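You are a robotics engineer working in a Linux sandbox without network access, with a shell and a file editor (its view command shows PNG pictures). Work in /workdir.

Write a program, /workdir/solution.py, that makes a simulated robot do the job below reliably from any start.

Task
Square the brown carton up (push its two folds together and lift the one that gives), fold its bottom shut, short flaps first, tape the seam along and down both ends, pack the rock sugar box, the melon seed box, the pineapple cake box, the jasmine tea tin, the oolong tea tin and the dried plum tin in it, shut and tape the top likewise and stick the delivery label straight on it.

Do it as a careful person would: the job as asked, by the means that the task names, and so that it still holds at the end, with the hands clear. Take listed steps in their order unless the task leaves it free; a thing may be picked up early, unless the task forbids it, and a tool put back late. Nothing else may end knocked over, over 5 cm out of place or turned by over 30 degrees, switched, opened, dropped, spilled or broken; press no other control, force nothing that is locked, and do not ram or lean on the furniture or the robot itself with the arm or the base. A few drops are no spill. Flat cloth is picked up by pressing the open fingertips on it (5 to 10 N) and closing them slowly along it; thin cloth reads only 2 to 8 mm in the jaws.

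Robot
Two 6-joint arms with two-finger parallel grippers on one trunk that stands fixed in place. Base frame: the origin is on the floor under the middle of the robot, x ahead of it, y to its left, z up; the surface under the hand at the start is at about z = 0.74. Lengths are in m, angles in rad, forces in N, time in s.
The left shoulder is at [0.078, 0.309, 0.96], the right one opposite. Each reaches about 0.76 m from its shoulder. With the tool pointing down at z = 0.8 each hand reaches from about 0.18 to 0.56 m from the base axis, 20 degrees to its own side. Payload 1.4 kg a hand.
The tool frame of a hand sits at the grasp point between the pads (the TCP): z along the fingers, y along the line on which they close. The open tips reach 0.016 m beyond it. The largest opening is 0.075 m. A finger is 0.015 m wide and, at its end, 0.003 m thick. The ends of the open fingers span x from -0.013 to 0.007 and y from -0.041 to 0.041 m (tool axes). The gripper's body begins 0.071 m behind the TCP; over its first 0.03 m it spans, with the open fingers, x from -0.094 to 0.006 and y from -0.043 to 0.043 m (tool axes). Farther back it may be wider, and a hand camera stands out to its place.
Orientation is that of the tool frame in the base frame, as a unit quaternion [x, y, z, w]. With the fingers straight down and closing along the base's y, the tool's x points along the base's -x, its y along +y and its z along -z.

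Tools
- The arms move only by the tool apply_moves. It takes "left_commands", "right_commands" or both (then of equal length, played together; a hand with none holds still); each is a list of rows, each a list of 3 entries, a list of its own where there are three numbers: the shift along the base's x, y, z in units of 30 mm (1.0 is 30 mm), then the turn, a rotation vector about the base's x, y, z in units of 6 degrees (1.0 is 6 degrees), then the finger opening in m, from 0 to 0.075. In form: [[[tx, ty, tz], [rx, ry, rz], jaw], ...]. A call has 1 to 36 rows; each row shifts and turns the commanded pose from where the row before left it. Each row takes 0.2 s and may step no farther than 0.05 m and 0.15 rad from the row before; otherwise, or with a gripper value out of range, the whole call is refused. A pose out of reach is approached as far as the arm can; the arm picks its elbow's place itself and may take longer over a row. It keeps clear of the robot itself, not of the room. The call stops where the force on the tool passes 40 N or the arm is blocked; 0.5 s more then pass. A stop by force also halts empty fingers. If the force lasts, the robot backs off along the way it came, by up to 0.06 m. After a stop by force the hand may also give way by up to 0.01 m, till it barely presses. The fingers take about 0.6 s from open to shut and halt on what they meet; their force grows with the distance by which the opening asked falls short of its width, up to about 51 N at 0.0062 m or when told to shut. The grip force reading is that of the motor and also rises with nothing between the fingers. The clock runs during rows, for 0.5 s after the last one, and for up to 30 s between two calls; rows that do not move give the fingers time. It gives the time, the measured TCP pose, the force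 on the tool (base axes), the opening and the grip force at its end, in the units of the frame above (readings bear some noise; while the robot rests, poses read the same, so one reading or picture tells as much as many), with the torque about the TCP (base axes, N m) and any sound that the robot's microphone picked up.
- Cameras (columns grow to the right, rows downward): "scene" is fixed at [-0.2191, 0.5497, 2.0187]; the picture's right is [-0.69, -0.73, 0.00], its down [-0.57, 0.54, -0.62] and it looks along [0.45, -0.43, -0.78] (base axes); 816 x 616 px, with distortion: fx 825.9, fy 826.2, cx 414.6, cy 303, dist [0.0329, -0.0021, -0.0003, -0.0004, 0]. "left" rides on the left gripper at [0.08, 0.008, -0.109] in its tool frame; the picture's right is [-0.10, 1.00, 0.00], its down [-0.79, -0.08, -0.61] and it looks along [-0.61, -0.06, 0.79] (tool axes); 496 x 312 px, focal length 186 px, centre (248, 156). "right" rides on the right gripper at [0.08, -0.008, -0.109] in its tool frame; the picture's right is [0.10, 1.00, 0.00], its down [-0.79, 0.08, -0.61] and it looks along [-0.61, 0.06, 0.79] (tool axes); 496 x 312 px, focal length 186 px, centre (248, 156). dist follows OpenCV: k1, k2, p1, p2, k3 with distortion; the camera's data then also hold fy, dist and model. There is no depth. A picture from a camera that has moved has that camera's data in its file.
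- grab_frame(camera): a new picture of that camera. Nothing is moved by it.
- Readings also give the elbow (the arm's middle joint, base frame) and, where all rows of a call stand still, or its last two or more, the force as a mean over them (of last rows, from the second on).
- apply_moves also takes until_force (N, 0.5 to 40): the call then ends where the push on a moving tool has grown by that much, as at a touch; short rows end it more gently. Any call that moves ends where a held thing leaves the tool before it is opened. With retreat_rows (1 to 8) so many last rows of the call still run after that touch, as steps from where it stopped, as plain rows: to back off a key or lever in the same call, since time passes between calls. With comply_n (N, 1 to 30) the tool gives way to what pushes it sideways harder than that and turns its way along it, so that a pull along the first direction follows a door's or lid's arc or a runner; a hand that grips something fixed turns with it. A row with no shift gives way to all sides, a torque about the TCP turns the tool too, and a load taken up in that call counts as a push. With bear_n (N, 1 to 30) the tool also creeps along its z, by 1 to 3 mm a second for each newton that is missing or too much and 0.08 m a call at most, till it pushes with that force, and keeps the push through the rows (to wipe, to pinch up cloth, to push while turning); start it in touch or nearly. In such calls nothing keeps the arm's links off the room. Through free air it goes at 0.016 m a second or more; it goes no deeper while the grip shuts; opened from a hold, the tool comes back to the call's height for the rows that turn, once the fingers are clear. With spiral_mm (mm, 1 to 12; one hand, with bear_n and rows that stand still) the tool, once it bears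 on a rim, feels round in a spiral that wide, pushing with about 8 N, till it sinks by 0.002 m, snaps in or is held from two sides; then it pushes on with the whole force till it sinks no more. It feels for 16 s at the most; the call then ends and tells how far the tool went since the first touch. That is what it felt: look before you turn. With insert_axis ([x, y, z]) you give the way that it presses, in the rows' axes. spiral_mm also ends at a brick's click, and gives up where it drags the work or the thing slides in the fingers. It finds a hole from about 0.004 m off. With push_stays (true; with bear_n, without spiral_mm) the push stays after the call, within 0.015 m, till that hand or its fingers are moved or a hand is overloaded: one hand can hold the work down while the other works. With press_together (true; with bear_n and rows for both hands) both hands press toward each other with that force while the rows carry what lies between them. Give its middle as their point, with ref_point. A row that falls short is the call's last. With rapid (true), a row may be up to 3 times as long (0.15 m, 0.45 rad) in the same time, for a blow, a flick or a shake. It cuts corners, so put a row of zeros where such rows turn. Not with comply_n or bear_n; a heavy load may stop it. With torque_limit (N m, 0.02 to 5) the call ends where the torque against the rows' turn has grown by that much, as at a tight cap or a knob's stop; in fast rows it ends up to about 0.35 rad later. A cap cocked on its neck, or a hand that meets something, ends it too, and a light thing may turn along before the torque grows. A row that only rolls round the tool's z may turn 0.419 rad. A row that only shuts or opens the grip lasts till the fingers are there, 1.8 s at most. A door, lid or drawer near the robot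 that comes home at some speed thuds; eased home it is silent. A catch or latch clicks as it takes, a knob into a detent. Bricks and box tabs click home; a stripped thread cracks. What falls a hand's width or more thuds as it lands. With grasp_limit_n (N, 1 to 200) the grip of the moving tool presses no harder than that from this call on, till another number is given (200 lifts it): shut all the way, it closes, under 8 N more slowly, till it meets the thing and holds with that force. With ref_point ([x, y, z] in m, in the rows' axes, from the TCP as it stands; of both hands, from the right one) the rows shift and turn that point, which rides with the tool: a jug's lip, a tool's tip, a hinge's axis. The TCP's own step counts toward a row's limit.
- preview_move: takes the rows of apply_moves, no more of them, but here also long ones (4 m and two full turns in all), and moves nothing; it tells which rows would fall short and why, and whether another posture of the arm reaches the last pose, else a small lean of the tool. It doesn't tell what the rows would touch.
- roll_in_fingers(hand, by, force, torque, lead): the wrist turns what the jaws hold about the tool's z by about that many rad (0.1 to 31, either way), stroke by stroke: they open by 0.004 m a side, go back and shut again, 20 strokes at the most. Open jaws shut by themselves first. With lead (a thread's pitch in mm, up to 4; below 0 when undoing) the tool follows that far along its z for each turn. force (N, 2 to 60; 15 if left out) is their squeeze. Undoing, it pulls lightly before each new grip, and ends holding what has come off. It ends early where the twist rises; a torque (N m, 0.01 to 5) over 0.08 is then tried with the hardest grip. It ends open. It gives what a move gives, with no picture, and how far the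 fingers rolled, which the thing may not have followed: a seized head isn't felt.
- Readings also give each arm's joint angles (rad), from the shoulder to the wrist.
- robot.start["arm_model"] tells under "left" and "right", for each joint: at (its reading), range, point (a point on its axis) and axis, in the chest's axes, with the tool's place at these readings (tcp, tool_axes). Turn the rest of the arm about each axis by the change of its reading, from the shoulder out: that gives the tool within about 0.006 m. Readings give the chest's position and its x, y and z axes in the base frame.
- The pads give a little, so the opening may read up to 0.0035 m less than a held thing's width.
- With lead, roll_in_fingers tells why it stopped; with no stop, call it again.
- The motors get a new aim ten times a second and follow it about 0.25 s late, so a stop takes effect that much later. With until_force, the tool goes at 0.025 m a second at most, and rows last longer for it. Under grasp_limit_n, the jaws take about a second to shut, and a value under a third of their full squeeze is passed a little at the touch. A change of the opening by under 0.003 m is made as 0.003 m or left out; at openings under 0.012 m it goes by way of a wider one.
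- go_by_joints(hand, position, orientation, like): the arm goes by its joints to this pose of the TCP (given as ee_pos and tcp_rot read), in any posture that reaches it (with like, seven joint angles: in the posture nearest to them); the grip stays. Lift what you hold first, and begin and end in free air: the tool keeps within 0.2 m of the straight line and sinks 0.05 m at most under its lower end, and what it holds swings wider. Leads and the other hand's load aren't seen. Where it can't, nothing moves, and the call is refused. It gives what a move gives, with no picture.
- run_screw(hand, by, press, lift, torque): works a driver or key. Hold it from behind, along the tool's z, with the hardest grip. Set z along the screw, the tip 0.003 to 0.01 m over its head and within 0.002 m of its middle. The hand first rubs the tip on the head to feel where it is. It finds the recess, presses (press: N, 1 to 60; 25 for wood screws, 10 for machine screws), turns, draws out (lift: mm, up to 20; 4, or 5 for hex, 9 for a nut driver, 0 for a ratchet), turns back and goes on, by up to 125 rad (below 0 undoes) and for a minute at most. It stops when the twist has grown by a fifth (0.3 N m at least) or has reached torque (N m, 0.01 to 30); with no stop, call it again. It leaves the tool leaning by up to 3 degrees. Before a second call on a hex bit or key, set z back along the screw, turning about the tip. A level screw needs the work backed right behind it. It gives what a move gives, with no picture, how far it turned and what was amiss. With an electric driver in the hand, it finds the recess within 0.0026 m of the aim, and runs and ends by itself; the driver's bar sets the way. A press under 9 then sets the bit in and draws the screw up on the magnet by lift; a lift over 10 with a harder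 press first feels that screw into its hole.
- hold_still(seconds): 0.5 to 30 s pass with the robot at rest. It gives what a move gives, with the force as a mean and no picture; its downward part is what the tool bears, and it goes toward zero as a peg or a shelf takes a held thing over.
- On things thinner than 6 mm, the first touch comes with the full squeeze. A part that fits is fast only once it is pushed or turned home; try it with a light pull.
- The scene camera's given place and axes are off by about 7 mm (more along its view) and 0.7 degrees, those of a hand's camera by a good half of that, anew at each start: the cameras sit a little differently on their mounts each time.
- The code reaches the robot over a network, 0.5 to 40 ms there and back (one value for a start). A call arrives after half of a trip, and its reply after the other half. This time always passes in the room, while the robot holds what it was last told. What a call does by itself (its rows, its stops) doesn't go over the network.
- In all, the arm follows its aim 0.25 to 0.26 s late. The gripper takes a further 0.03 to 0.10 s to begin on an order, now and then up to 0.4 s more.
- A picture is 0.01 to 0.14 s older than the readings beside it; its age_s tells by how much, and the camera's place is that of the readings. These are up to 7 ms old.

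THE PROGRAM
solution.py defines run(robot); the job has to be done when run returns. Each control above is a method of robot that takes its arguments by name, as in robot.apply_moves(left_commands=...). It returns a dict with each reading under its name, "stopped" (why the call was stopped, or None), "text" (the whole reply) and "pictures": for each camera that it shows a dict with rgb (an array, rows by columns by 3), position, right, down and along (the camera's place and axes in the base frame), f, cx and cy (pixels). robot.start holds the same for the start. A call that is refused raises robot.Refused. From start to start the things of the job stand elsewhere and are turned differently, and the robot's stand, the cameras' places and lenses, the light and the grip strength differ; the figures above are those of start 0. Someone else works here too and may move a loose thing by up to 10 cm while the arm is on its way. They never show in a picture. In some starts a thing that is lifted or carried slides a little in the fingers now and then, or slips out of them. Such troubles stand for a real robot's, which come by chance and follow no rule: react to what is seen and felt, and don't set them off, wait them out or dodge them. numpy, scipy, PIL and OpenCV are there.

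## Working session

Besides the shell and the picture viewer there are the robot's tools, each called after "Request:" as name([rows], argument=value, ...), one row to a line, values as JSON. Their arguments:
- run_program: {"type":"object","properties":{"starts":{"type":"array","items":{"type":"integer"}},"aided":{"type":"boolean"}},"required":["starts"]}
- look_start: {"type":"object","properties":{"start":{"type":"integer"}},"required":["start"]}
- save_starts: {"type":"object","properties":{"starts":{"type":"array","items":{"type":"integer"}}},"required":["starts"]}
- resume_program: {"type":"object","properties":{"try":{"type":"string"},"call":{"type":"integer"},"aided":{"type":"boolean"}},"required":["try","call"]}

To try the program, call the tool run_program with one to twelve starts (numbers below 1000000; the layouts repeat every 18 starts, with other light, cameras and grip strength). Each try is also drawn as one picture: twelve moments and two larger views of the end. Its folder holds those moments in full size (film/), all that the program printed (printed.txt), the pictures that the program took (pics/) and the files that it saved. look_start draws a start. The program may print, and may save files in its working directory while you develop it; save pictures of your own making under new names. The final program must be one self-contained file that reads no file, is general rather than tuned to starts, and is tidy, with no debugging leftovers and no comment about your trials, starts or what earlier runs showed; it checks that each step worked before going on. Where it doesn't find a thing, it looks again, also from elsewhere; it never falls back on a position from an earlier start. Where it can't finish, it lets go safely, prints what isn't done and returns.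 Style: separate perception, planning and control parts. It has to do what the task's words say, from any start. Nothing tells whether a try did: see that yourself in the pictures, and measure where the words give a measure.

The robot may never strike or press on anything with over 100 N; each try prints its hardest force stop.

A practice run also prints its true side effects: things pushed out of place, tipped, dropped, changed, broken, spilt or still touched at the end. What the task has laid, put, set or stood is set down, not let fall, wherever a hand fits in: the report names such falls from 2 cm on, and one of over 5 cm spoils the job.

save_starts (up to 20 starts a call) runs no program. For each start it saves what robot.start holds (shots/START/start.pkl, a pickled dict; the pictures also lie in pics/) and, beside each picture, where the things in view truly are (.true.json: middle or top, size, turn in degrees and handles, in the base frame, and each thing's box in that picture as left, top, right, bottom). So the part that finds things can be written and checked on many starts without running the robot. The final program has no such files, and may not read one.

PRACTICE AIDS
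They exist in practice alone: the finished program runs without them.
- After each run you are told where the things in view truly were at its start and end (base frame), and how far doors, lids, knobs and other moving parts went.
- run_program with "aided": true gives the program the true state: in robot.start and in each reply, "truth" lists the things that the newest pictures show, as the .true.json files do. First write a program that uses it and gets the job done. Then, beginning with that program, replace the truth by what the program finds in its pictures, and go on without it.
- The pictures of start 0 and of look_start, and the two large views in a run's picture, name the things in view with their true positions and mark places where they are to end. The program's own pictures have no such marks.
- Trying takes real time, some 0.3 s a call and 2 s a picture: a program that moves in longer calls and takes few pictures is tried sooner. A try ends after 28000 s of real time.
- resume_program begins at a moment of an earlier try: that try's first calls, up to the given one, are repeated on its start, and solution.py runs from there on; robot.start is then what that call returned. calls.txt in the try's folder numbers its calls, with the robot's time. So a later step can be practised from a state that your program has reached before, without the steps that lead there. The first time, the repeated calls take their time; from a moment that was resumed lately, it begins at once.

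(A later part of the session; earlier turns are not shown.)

```bash
cd /workdir && wc -l src/*.py dev/*.py && ls runs | tail -20
```

```text
   125 src/a_geometry.py
   186 src/b_arm.py
   266 src/c_things.py
   288 src/d_vision.py
   303 src/d_wfind.py
   189 src/e_travel.py
   133 src/f0_plan.py
   164 src/f1_carton.py
    99 src/f2_flaps.py
   124 src/f3_tape.py
   133 src/f5_goods.py
    68 src/f6_label.py
   195 src/g_control.py
   215 src/h_work.py
   134 src/i_setup.py
    98 src/j_pack.py
    89 src/k_job.py
     4 dev/build.py
    21 dev/cal.py
    26 dev/cal2.py
    37 dev/cal3.py
    52 dev/drv.py
    42 dev/dry.py
     8 dev/ed.py
  2809 dev/full.py
    91 dev/h.py
    23 dev/k0.py
    11 dev/k1.py
    21 dev/lay.py
    17 dev/layouts.py
   215 dev/lib.py
    18 dev/mont.py
    36 dev/off.py
     9 dev/sv.py
    13 dev/t1.py
     4 dev/t2.py
     8 dev/t3.py
     5 dev/t4.py
    21 dev/t5.py
     9 dev/t6.py
    15 dev/t7.py
    17 dev/t8.py
     6 dev/t9.py
    16 dev/viz.py
  6363 total
069_start0
070_start0
071_start0
072_start0
073_start0
074_start0
075_start0
076_start0
077_start0
078_start0
079_start0
080_start19
080_start20
080_start21
080_start22
080_start23
080_start24
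080_start25
080_start26
080_start27
```

```bash
cd /workdir && cat src/f1_carton.py
```

```text
# ======================================================================================
# Planning: opening the carton and moving it about
# ======================================================================================

# The angle of the right wall, and the push along it that keeps the carton opening.
SQUEEZE = [(0, 15), (2, 27), (6, 28), (10, 27), (15, 25), (20, 22), (30, 15), (42, 12), (54, 10), (66, 10), (78, 10),
           (90, 10), (100, 9)]


def between(a, b, step=0.03):
    """A thing on its way from one place to another, the ends included."""
    spin = wrap(b.yaw - a.yaw)
    count = 2 + int(max(norm(b.place - a.place) / step, abs(spin) / 10))
    return [replace(a, place=a.place + (b.place - a.place) * t, yaw=a.yaw + spin * t) for t in np.linspace(0, 1, count)]


def moved_to(thing, goal):
    return replace(thing, place=goal.place, yaw=goal.yaw)


def riding(waypoint, a, b):
    """A waypoint that goes along with a thing from one place to another."""
    return waypoint.turned(turn(Z, b.yaw - a.yaw), a.place).shifted(b.place - a.place)


def inward(hand, yaw, lean, slant):
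    """Tool frame with the fingers down, leaning toward the other hand along yaw and slanting away from the robot."""
    return aim(yaw + 90, 90 - slant) @ turn(X, SIDE[hand] * lean)


def sliding(flat, goal):
    """Ways to slide the flat carton to a goal, with a fingertip bearing on each half."""
    for slant, lean in itertools.product((10, 25), (15, 30)):
        top = {hand: pressing(flat.place - SIDE[hand] * 0.11 * heading(flat.yaw) + flat.size[2] * Z,
                              inward(hand, flat.yaw, lean, slant), 0) for hand in SIDE}
        end = {hand: riding(top[hand], flat, goal) for hand in SIDE}
        drag = {hand: 2.2 * (end[hand].p - top[hand].p) / max(0.02, norm(end[hand].p - top[hand].p)) for hand in SIDE}
        yield [*(reach(hand, top[hand].shifted(0.07 * Z)) for hand in SIDE),
               both({hand: w.shifted(0.01 * Z) for hand, w in top.items()}),
               both({hand: replace(w, force=-5 * Z) for hand, w in top.items()}, rows=3),
               both(*({hand: replace(riding(w, flat, c), force=drag[hand] - 5 * Z) for hand, w in top.items()}
                      for c in between(flat, goal)), speed=0.05, rows=2, after=goal),
               both(end, {hand: w.shifted(0.07 * Z) for hand, w in end.items()}, rows=3)]


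def squaring(flat, start=0.0):
    """Ways to push the two folds together, lift the right one and bend the creases well past square.

    The carton may stand open by some angle at the start.
    """
    along, ahead, corner = heading(flat.yaw), heading(flat.yaw + 90), flat.fold(RIGHT) - 0.15 * heading(flat.yaw)
    swept = (standing_block(flat.place - 0.02 * along, (0.41, flat.size[1], 0.16), flat.yaw),
             standing_block(flat.fold(LEFT) - 0.055 * along, (0.11, flat.size[1], 0.11), flat.yaw, TABLE + 0.05))

    def out(angle):
        return cos(angle) * along + sin(angle) * Z

    for offset, slant in itertools.product((0, -0.03, 0.03), (20, 32)):
        def lifting(angle, push):
            R = inward(RIGHT, flat.yaw, -np.interp(angle, [20, 90], [0, 15]), slant + min(angle, 90) / 18)
            tip = corner + 0.15 * out(angle) + offset * ahead + np.interp(angle, [0, 10, 90], [0.007, -0.004, -0.004]) * Z
            force = -push * out(angle) + min(2.7, 0.2 * angle) * out(angle + 90)
            return fingertip(tip + np.interp(angle, [20, 90], [0.004, 0.009]) * along, R, force)

        def squeezing(angle, push):
            right = lifting(angle, push)
            against = max(0, -right.force @ along)
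            return {LEFT: replace(stop, force=0.85 * against * along - (3 + against / 3) * Z), RIGHT: right}

        def bending(angle, push):
            return pressing(corner + 0.153 * out(angle) - 0.1 * along + BOARD * Z,
                            inward(LEFT, flat.yaw, 48, slant), push)

        stop = pressing(flat.fold(LEFT) - 0.008 * along + offset * ahead, inward(LEFT, flat.yaw, 32, slant - 10), 0)
        beside = {LEFT: stop.shifted(0.008 * Z), RIGHT: lifting(start, 0).shifted((0.012 + start / 4000) * along)}
        clear = stop.shifted(0.21 * Z - 0.03 * along)
        yield [*(reach(hand, beside[hand].shifted(0.07 * Z)) for hand in SIDE),
               both(beside, exact=True, swept=swept),
               both(squeezing(start, 3), rows=4),
               both(*(squeezing(*stage) for stage in SQUEEZE if stage[0] >= start), rows=4, after=flat.opened(90)),
               move(LEFT, stop.shifted(0.004 * Z), stop.shifted(0.05 * Z - 0.025 * along), clear,
                    bending(90, 0).shifted(0.03 * Z), bending(90, 0), speed=0.1),
               move(LEFT, bending(90, 7), rows=4),
               both(*({LEFT: bending(angle, 7), RIGHT: lifting(angle + 6, 2)} for angle in (100, 110)),
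                    rows=4, after=flat.opened(110)),
               both(*({LEFT: bending(angle, 6), RIGHT: lifting(110, 0).shifted(far * out(40))}
                      for angle, far in ((120, 0.02), (130, 0.05), (137, 0.08))), rows=4, hold=12, after=flat.opened(135)),
               move(LEFT, bending(130, 3), bending(115, 2), bending(100, 1), bending(90, 0), bending(85, 0).shifted(0.05 * Z),
                    rows=3, after=flat.opened(85))]


def dragging(carton, goal):
    """Ways to pinch an upright long flap and slide the carton to a goal."""
    way = between(carton, goal)
    for pitch, along, side, flip, hand in itertools.product((85, 65, 45), (0, -0.06, 0.06), LONG_FLAPS, (0, 180), SIDE):
        if carton.flaps[side] < 20:
            grasp = on_flap(carton, side, Waypoint(carton.hinge(side)[0] + (FLAP - 0.015) * Z + along * carton.along,
                                                   aim(carton.yaw + flip, pitch), 0.04))
            end = riding(grasp, carton, goal)
            yield [reach(hand, grasp.shifted(0.07 * Z)), move(hand, grasp), pinch_card(hand, grasp),
                   move(hand, *(replace(riding(grasp, carton, c), jaw=0, force=0.5 * Z) for c in way), speed=0.06,
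                        after=goal, swept=[c.hull() for c in way[1:]]),
                   release(hand, end), move(hand, end.shifted(0.07 * Z))]


def squeezed(point, yaw, lean, slant, push, gap=0.0, lift=0.0, skew=NONE):
    """Both hands with their fingertips at the carton's ends, level with a point in its middle but for a skew."""
    return {hand: fingertip(point - SIDE[hand] * ((HALF_LENGTH + 0.005 + gap) * heading(yaw) + skew),
                            inward(hand, yaw, lean, slant), SIDE[hand] * push * heading(yaw) + lift * Z) for hand in SIDE}


def shoving(carton, goal):
    """Ways to slide the carton to a goal between the fingertips of both hands."""
    way, height = between(carton, goal), carton.middle()[2] - TABLE + 0.01
    push = 7 if carton.taped and not carton.lying else 4.5
    for lean, slant in itertools.product((35, 22), (20, 0, 40)):
        def at(c, share, gap=0.0, up=0.0):
            return squeezed(c.point(up=height + up), c.yaw, lean, slant, share * push, gap)

        yield [*(reach(hand, at(carton, 0, 0.025, 0.05)[hand]) for hand in SIDE),
               both(at(carton, 0, 0.015), at(carton, 1), rows=3),
               both(*(at(c, 1) for c in way), at(goal, 1), rows=2, after=goal, swept=[c.hull() for c in way[1:]]),
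               both(at(goal, 0, 0.02), at(goal, 0, 0.025, 0.05), rows=2)]


def shifting(carton, goal):
    """Ways to slide the carton to a goal, whatever its shape."""
    if isinstance(carton, FlatCarton):
        return sliding(carton, goal)
    return itertools.chain(() if carton.lying else dragging(carton, goal), shoving(carton, goal))


def rolling(carton):
    """Ways to take the carton between the fingertips at its centre of mass and roll it over its far edge.

    The hands turn it through most of the way in the air; the table takes it round the rest.
    """
    grip, hull = carton.balance(), carton.hull()
    high, back = grip[2] - TABLE, ((hull.corners() - grip) @ carton.across).max()
    radius, start = math.hypot(back, high), azimuth((-back, high))
    after = replace(carton, lying=False) if carton.lying else replace(carton, lying=True, taped=True, flaps=UNFOLDED)
    bear = 2 if after.taped else 1      # the open flaps take less
    for drift, lean, first in itertools.product((0, -0.02, -0.04), (42, 33), (65, 55)):
        def at(point, turned, push, gap=0.0, lift=0.0):
            """An untaped carton tends to fold up again; a skewed grip holds it square."""
            skew = (0 if after.taped else 0.007) * (cos(turned) * Z + sin(turned) * carton.across)
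            return squeezed(point, carton.yaw, lean, max(5, first - turned), push, gap, lift, skew)

        spin, edge = first - 5, at_height(grip, TABLE) + (drift - high) * carton.across
        arc = {turned: edge + radius * (cos(start - turned) * carton.across + sin(start - turned) * Z)
               for turned in (spin, (spin + 90) / 2, 90)}
        after = replace(after, place=at_height(after.place + arc[90] - after.balance(), TABLE))
        through_air = [at(at_height(grip + (arc[spin] - grip) * t, TABLE + radius * sin(start - spin * t) + 0.008),
                          spin * t, 9, lift=0.7) for t in np.linspace(0.2, 1, 5)]
        over_edge = [at(arc[turned], turned, 9, lift=-bear) for turned in (*arc, 90)]
        upper = standing_block(grip + drift / 2 * carton.across, (0.23, 2 * radius, 0.2), carton.yaw, TABLE + 0.09)
        yield [*(reach(hand, at(grip + 0.07 * Z, 15, 0, 0.035)[hand]) for hand in SIDE),
               both(at(grip, 0, 0, 0.012), exact=True),
               both(at(grip, 0, 3), at(grip, 0, 9), rows=3, slack=0.012),
               both(*through_air, *over_edge, speed=0.06, rows=3, after=after, swept=(upper, after.hull())),
               both(at(arc[90], 90, 0), at(arc[90], 90, 0, 0.015), rows=3),
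               both(at(arc[90] + 0.07 * Z, first - 25, 0, 0.04))]
```

```bash
cd /workdir && cat src/a_geometry.py src/c_things.py
```

```text
"""Set up a carton, tape its bottom, pack six goods, tape its top and label it.

The file has five parts: geometry, models (arm and things), perception, planning and control,
followed by the steps of the job. Lengths are in metres, forces in newtons and angles in degrees,
except joint angles and rotation vectors, which are in radians.
"""
import contextlib
import functools
import heapq
import itertools
import math
from dataclasses import dataclass, field, replace

import cv2
import numpy as np
from scipy.spatial.transform import Rotation

# ======================================================================================
# Geometry
# ======================================================================================

X, Y, Z = np.eye(3)
NONE = np.zeros(3)
TABLE = 0.74


def vec(*values):
    return np.array(values, float)


def norm(v):
    return float(np.linalg.norm(v))


def unit(v):
    return np.asarray(v, float) / norm(v)


def sin(degrees):
    return math.sin(math.radians(degrees))


def cos(degrees):
    return math.cos(math.radians(degrees))


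def heading(degrees):
    """Level unit vector at this azimuth."""
    return vec(cos(degrees), sin(degrees), 0)


def azimuth(v):
    return math.degrees(math.atan2(v[1], v[0]))


def wrap(degrees, period=360):
    return (degrees + period / 2) % period - period / 2


def at_height(p, z):
    return vec(p[0], p[1], z)


def from_rotvec(w):
    return cv2.Rodrigues(np.asarray(w, float))[0]


def to_rotvec(R):
    return Rotation.from_matrix(R).as_rotvec()


def turn(axis, degrees):
    return from_rotvec(unit(axis) * math.radians(degrees))


def frame(z, y):
    """Rotation whose z is given and whose y is as near as can be to the given one."""
    z = unit(z)
    y = unit(y - z * np.dot(y, z))
    return np.column_stack([np.cross(y, z), y, z])


def aim(toward, pitch, roll=0):
    """Tool frame with the fingers toward an azimuth, pitched below the level, closing level."""
    return frame(cos(pitch) * heading(toward) - sin(pitch) * Z, heading(toward + 90)) @ turn(Z, roll)


def box_distance(local, half, is_round):
    """Distance of points from a box or an upright cylinder about the origin; below 0 inside."""
    d = np.abs(local)
    d[..., 0] = np.where(is_round, np.hypot(d[..., 0], d[..., 1]), d[..., 0])
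    d[..., 1] *= np.logical_not(is_round)
    d -= half
    return np.linalg.norm(np.maximum(d, 0), axis=-1) + np.minimum(d.max(axis=-1), 0)


@dataclass
class Block:
    """An oriented box or cylinder: middle, half sizes and axes."""
    middle: np.ndarray
    half: np.ndarray
    axes: np.ndarray
    is_round: bool = False

    def distance(self, points):
        return box_distance((points - self.middle) @ self.axes, self.half, self.is_round)

    def corners(self):
        signs = np.array(list(itertools.product((-1, 1), repeat=3)))
        return self.middle + (signs * self.half) @ self.axes.T

    def rim(self):
        """Points along its edges."""
        if self.is_round:
            return self.middle + np.array([(heading(a) + up * Z) * self.half[[0, 0, 2]]
                                           for a in range(0, 360, 30) for up in (-1, 1)]) @ self.axes.T
        corners = self.corners()
        return np.vstack([np.linspace(corners[i], corners[i | bit], 2 + int(norm(corners[i] - corners[i | bit]) / 0.025))
                          for i in range(8) for bit in (1, 2, 4) if not i & bit])


def standing_block(place, size, yaw=0.0, foot=TABLE):
    return Block(at_height(place, foot + size[2] / 2), np.asarray(size, float) / 2, turn(Z, yaw))


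# ======================================================================================
# Models: the things
# ======================================================================================

class Prism:
    """A convex prism about the origin, from its outline (anticlockwise) and its height along z."""

    def __init__(self, outline, height):
        n = len(outline)
        self.corners = np.array([[*p, z] for z in (-height / 2, height / 2) for p in outline])
        along = np.roll(outline, -1, axis=0) - np.asarray(outline)
        self.normals = np.array([unit(vec(d[1], -d[0], 0)) for d in along] + [-Z, Z])
        self.offsets = (self.corners @ self.normals.T).max(axis=0)
        # each edge: its two corners and its two faces
        self.edges = np.array([edge for i in range(n) for edge in (
            (i, (i + 1) % n, i, n), (n + i, n + (i + 1) % n, i, n + 1), (i, n + i, i, (i - 1) % n))])


@functools.cache
def cuboid(x, y, z):
    return Prism([(-x / 2, -y / 2), (x / 2, -y / 2), (x / 2, y / 2), (-x / 2, y / 2)], z)


@functools.cache
def cylinder(diameter, height):
    return Prism([0.503 * diameter * heading(a)[:2] for a in range(0, 360, 15)], height)


@dataclass
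class Solid:
    """A prism in its place. One without a colour is not looked for, it only hides others."""
    shape: Prism
    middle: np.ndarray
    axes: np.ndarray
    colour: str = None

    def block(self):
        return Block(self.middle, self.shape.corners.max(axis=0), self.axes, len(self.shape.corners) > 8)

    def moved(self, R, p):
        return replace(self, middle=p + R @ self.middle, axes=R @ self.axes)

    def reach_of_rays(self, origin, directions):
        """How far each ray goes before it enters; infinite where it misses."""
        normals = self.shape.normals @ self.axes.T
        rate = directions @ normals.T
        crossing = (self.shape.offsets - normals @ (origin - self.middle)) / np.where(rate == 0, 1e-12, rate)
        enter = np.where(rate < 0, crossing, -np.inf).max(axis=1)
        leave = np.where(rate >= 0, crossing, np.inf).min(axis=1)
        return np.where((enter < leave) & (enter > 0), enter, np.inf)


def solids_of(things):
    return [solid for thing in things for solid in thing.solids()]


def blocks_of(things):
    return [solid.block() for solid in solids_of(things)]


@dataclass
class Good:
    """One of the goods: place is under its middle, and its first size lies along yaw."""
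    name: str
    colour: str
    size: tuple
    is_round: bool
    place: np.ndarray = None
    yaw: float = 0.0

    def middle(self):
        return self.place + self.size[2] / 2 * Z

    def top_spots(self, share=0.7):
        """Points spread over the middle of its top."""
        spots = np.array(list(itertools.product(*[np.linspace(-share / 2, share / 2, 5)] * 2, [1]))) * self.size
        return self.place + spots @ turn(Z, self.yaw).T

    def solids(self):
        shape = cylinder(*self.size[1:]) if self.is_round else cuboid(*self.size)
        return [Solid(shape, self.middle(), turn(Z, self.yaw), self.colour)]


GOODS = [Good('rock sugar box', 'blue', (0.048, 0.066, 0.036), False),
         Good('melon seed box', 'yellow', (0.05, 0.068, 0.038), False),
         Good('pineapple cake box', 'orange', (0.05, 0.062, 0.03), False),
         Good('jasmine tea tin', 'green', (0.052, 0.052, 0.04), True),
         Good('oolong tea tin', 'red', (0.052, 0.052, 0.04), True),
         Good('dried plum tin', 'purple', (0.05, 0.05, 0.034), True)]

HALF_LENGTH, HALF_WIDTH = 0.1115, 0.0763    # from the middle of the carton to the middles of its walls
BOARD, FLAP = 0.0035, 0.075
LONG_HINGE, SHORT_HINGE = 0.051, 0.047      # from the middle of the walls' height
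NEAR, FAR = 'near', 'far'
SHORT_FLAPS, LONG_FLAPS = (LEFT, RIGHT), (NEAR, FAR)
UNFOLDED, SHUT = (dict.fromkeys(SHORT_FLAPS + LONG_FLAPS, angle) for angle in (0.0, 90.0))


@dataclass
class Carton:
    """The carton, with its length along yaw (to the robot's right) and place under its middle.

    The flaps are those of the end that is worked on: it is up, or toward the robot where the carton
    lies. The other end is taped shut or has its flaps straight. Shear is 90 where it is square.
    """
    place: np.ndarray
    yaw: float
    lying: bool = False
    taped: bool = False
    shear: float = 90.0
    flaps: dict = field(default_factory=UNFOLDED.copy)

    @property
    def along(self):
        return heading(self.yaw)

    @property
    def across(self):
        return heading(self.yaw + 90)

    def point(self, along=0.0, across=0.0, up=0.0):
        return self.place + along * self.along + across * self.across + up * Z

    def axes(self):
        """Its length, its width and the way to the end that is worked on."""
        return np.column_stack([self.along, Z, -self.across] if self.lying else [self.along, self.across, Z])

    def middle(self):
        if self.lying:
            return self.point(up=HALF_WIDTH * sin(self.shear) + BOARD / 2)
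        return self.point(up=LONG_HINGE + (BOARD / 2 if self.taped else FLAP))

    def is_shut(self):
        return bool(min(self.flaps.values()) > 72)

    def balance(self):
        """The centre of mass of the empty carton."""
        return self.middle() + 0.014 * (self.taped - self.is_shut()) * self.axes()[:, 2]

    def top(self):
        """The middle of the seam once the upper flaps are shut."""
        return self.middle() + (LONG_HINGE + BOARD / 2) * Z

    def tape_spots(self):
        """For the top and for each end: points that the tape has to cover, and the way that they face."""
        parts = [(self.top() + np.linspace(-0.1, 0.1, 9)[:, None] * self.along, Z)]
        for out in (self.along, -self.along):
            parts.append((self.top() + (HALF_LENGTH + BOARD / 2) * out - np.linspace(0.012, 0.04, 5)[:, None] * Z, out))
        return parts

    def wall(self, side):
        """The middle of a wall, the way along it and the way inward."""
        length, width, end = self.axes().T
        slant = cos(self.shear) * length + sin(self.shear) * width
        offset, way = {NEAR: (-HALF_WIDTH * slant, length), FAR: (HALF_WIDTH * slant, -length),
                       LEFT: (-HALF_LENGTH * length, -slant), RIGHT: (HALF_LENGTH * length, slant)}[side]
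        return self.middle() + offset, way, np.cross(end, way)

    def hinge(self, side):
        """The middle of a flap's crease, the way along it and the way inward."""
        middle, way, inward = self.wall(side)
        return middle + (LONG_HINGE if side in LONG_FLAPS else SHORT_HINGE) * self.axes()[:, 2], way, inward

    def hull(self):
        upper = FLAP * cos(min(90, *self.flaps.values()))
        lower = 0 if self.taped else FLAP
        half = vec(HALF_LENGTH + HALF_WIDTH * abs(cos(self.shear)), HALF_WIDTH, LONG_HINGE + (upper + lower) / 2)
        return Block(self.middle() + (upper - lower) / 2 * self.axes()[:, 2], half + BOARD / 2, self.axes())

    def flattened(self):
        """The lying carton pressed flat about its left fold."""
        return FlatCarton(self.point(FlatCarton.size[0] / 2 - HALF_LENGTH - HALF_WIDTH * cos(self.shear)), self.yaw)

    def with_flaps(self, **angles):
        return replace(self, flaps={**self.flaps, **angles})

    def solids(self):
        end, solids = self.axes()[:, 2], []
        for side, angle in self.flaps.items():
            middle, way, inward = self.wall(side)
            half, hinge = (HALF_LENGTH, LONG_HINGE) if side in LONG_FLAPS else (HALF_WIDTH, SHORT_HINGE)
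            solids.append(Solid(cuboid(2 * half + BOARD, 2 * hinge, BOARD), middle,
                                np.column_stack([way, end, -inward]), 'brown'))
            for sign, fold in ((1, angle), (-1, 90 * self.taped)):
                out = sign * cos(fold) * end + sin(fold) * inward
                solids.append(Solid(cuboid(2 * half - BOARD, FLAP, BOARD), middle + sign * hinge * end + FLAP / 2 * out,
                                    np.column_stack([way, out, np.cross(way, out)]), 'brown'))
        return solids


@dataclass
class FlatCarton:
    """The carton as it comes, with its two outer folds along yaw from its middle."""
    place: np.ndarray
    yaw: float
    size = (0.37, 2 * (LONG_HINGE + FLAP), 0.01)
    lying, shear = True, 0.0

    def flattened(self):
        return self

    def fold(self, side):
        return self.place - SIDE[side] * self.size[0] / 2 * heading(self.yaw)

    def hull(self):
        return standing_block(self.place, self.size, self.yaw)

    def opened(self, shear):
        """The carton opened up about its left fold."""
        place = self.fold(LEFT) + (HALF_LENGTH + HALF_WIDTH * cos(shear)) * heading(self.yaw)
        return Carton(place, self.yaw, lying=True, shear=shear)

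    def solids(self):
        return [Solid(cuboid(*self.size), self.place + self.size[2] / 2 * Z, turn(Z, self.yaw), 'brown')]


LABEL_SIZE = (0.114, 0.076, 0.0004)
LABEL_LEVEL = TABLE + 0.075


def label_on(carton, half):
    """The label as it is to lie on one half of the shut carton."""
    return Good('label', 'white', LABEL_SIZE, False, carton.top() + half * 0.031 * carton.across, carton.yaw)


@dataclass
class Feeder:
    """The label feeder; place is under the label's middle, and yaw points away from its free end."""
    place: np.ndarray
    yaw: float
    loaded: bool = True

    def label(self):
        return Good('label', 'white', LABEL_SIZE, False, at_height(self.place, LABEL_LEVEL), self.yaw)

    def free_end(self):
        return at_height(self.place, LABEL_LEVEL) - LABEL_SIZE[0] / 2 * heading(self.yaw)

    def solids(self):
        R = turn(Z, self.yaw)
        body = Solid(cuboid(0.108, 0.119, 0.074), self.place + R @ vec(0.03, 0, 0.037), R, 'dark')
        return [body] + self.label().solids() * self.loaded


GUN_LEVEL = 0.029                           # half its thickness
GUN_ROLL, GUN_ROLLER = vec(0.0375, 0.0085, 0), vec(0.1425, -0.0515, 0)
GUN_HANDLE = vec(-0.087, -0.0185, 0)


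@dataclass
class Gun:
    """The tape gun, lying on its side, with its head toward yaw."""
    place: np.ndarray
    yaw: float

    def pose(self):
        return self.place + GUN_LEVEL * Z, turn(Z, self.yaw)

    def solids(self):
        p, R = self.pose()
        parts = [(cylinder(0.108, 0.05), GUN_ROLL, 'brown'), (cylinder(0.076, 0.002), GUN_ROLL + 0.025 * Z, 'red'),
                 (cuboid(0.128, 0.022, 0.031), GUN_HANDLE, 'red'), (cylinder(0.022, 0.052), GUN_ROLLER, 'dark'),
                 (cuboid(0.06, 0.04, 0.058), vec(0.11, -0.03, 0), None)]
        return [Solid(shape, p + R @ middle, R, colour) for shape, middle, colour in parts]
```

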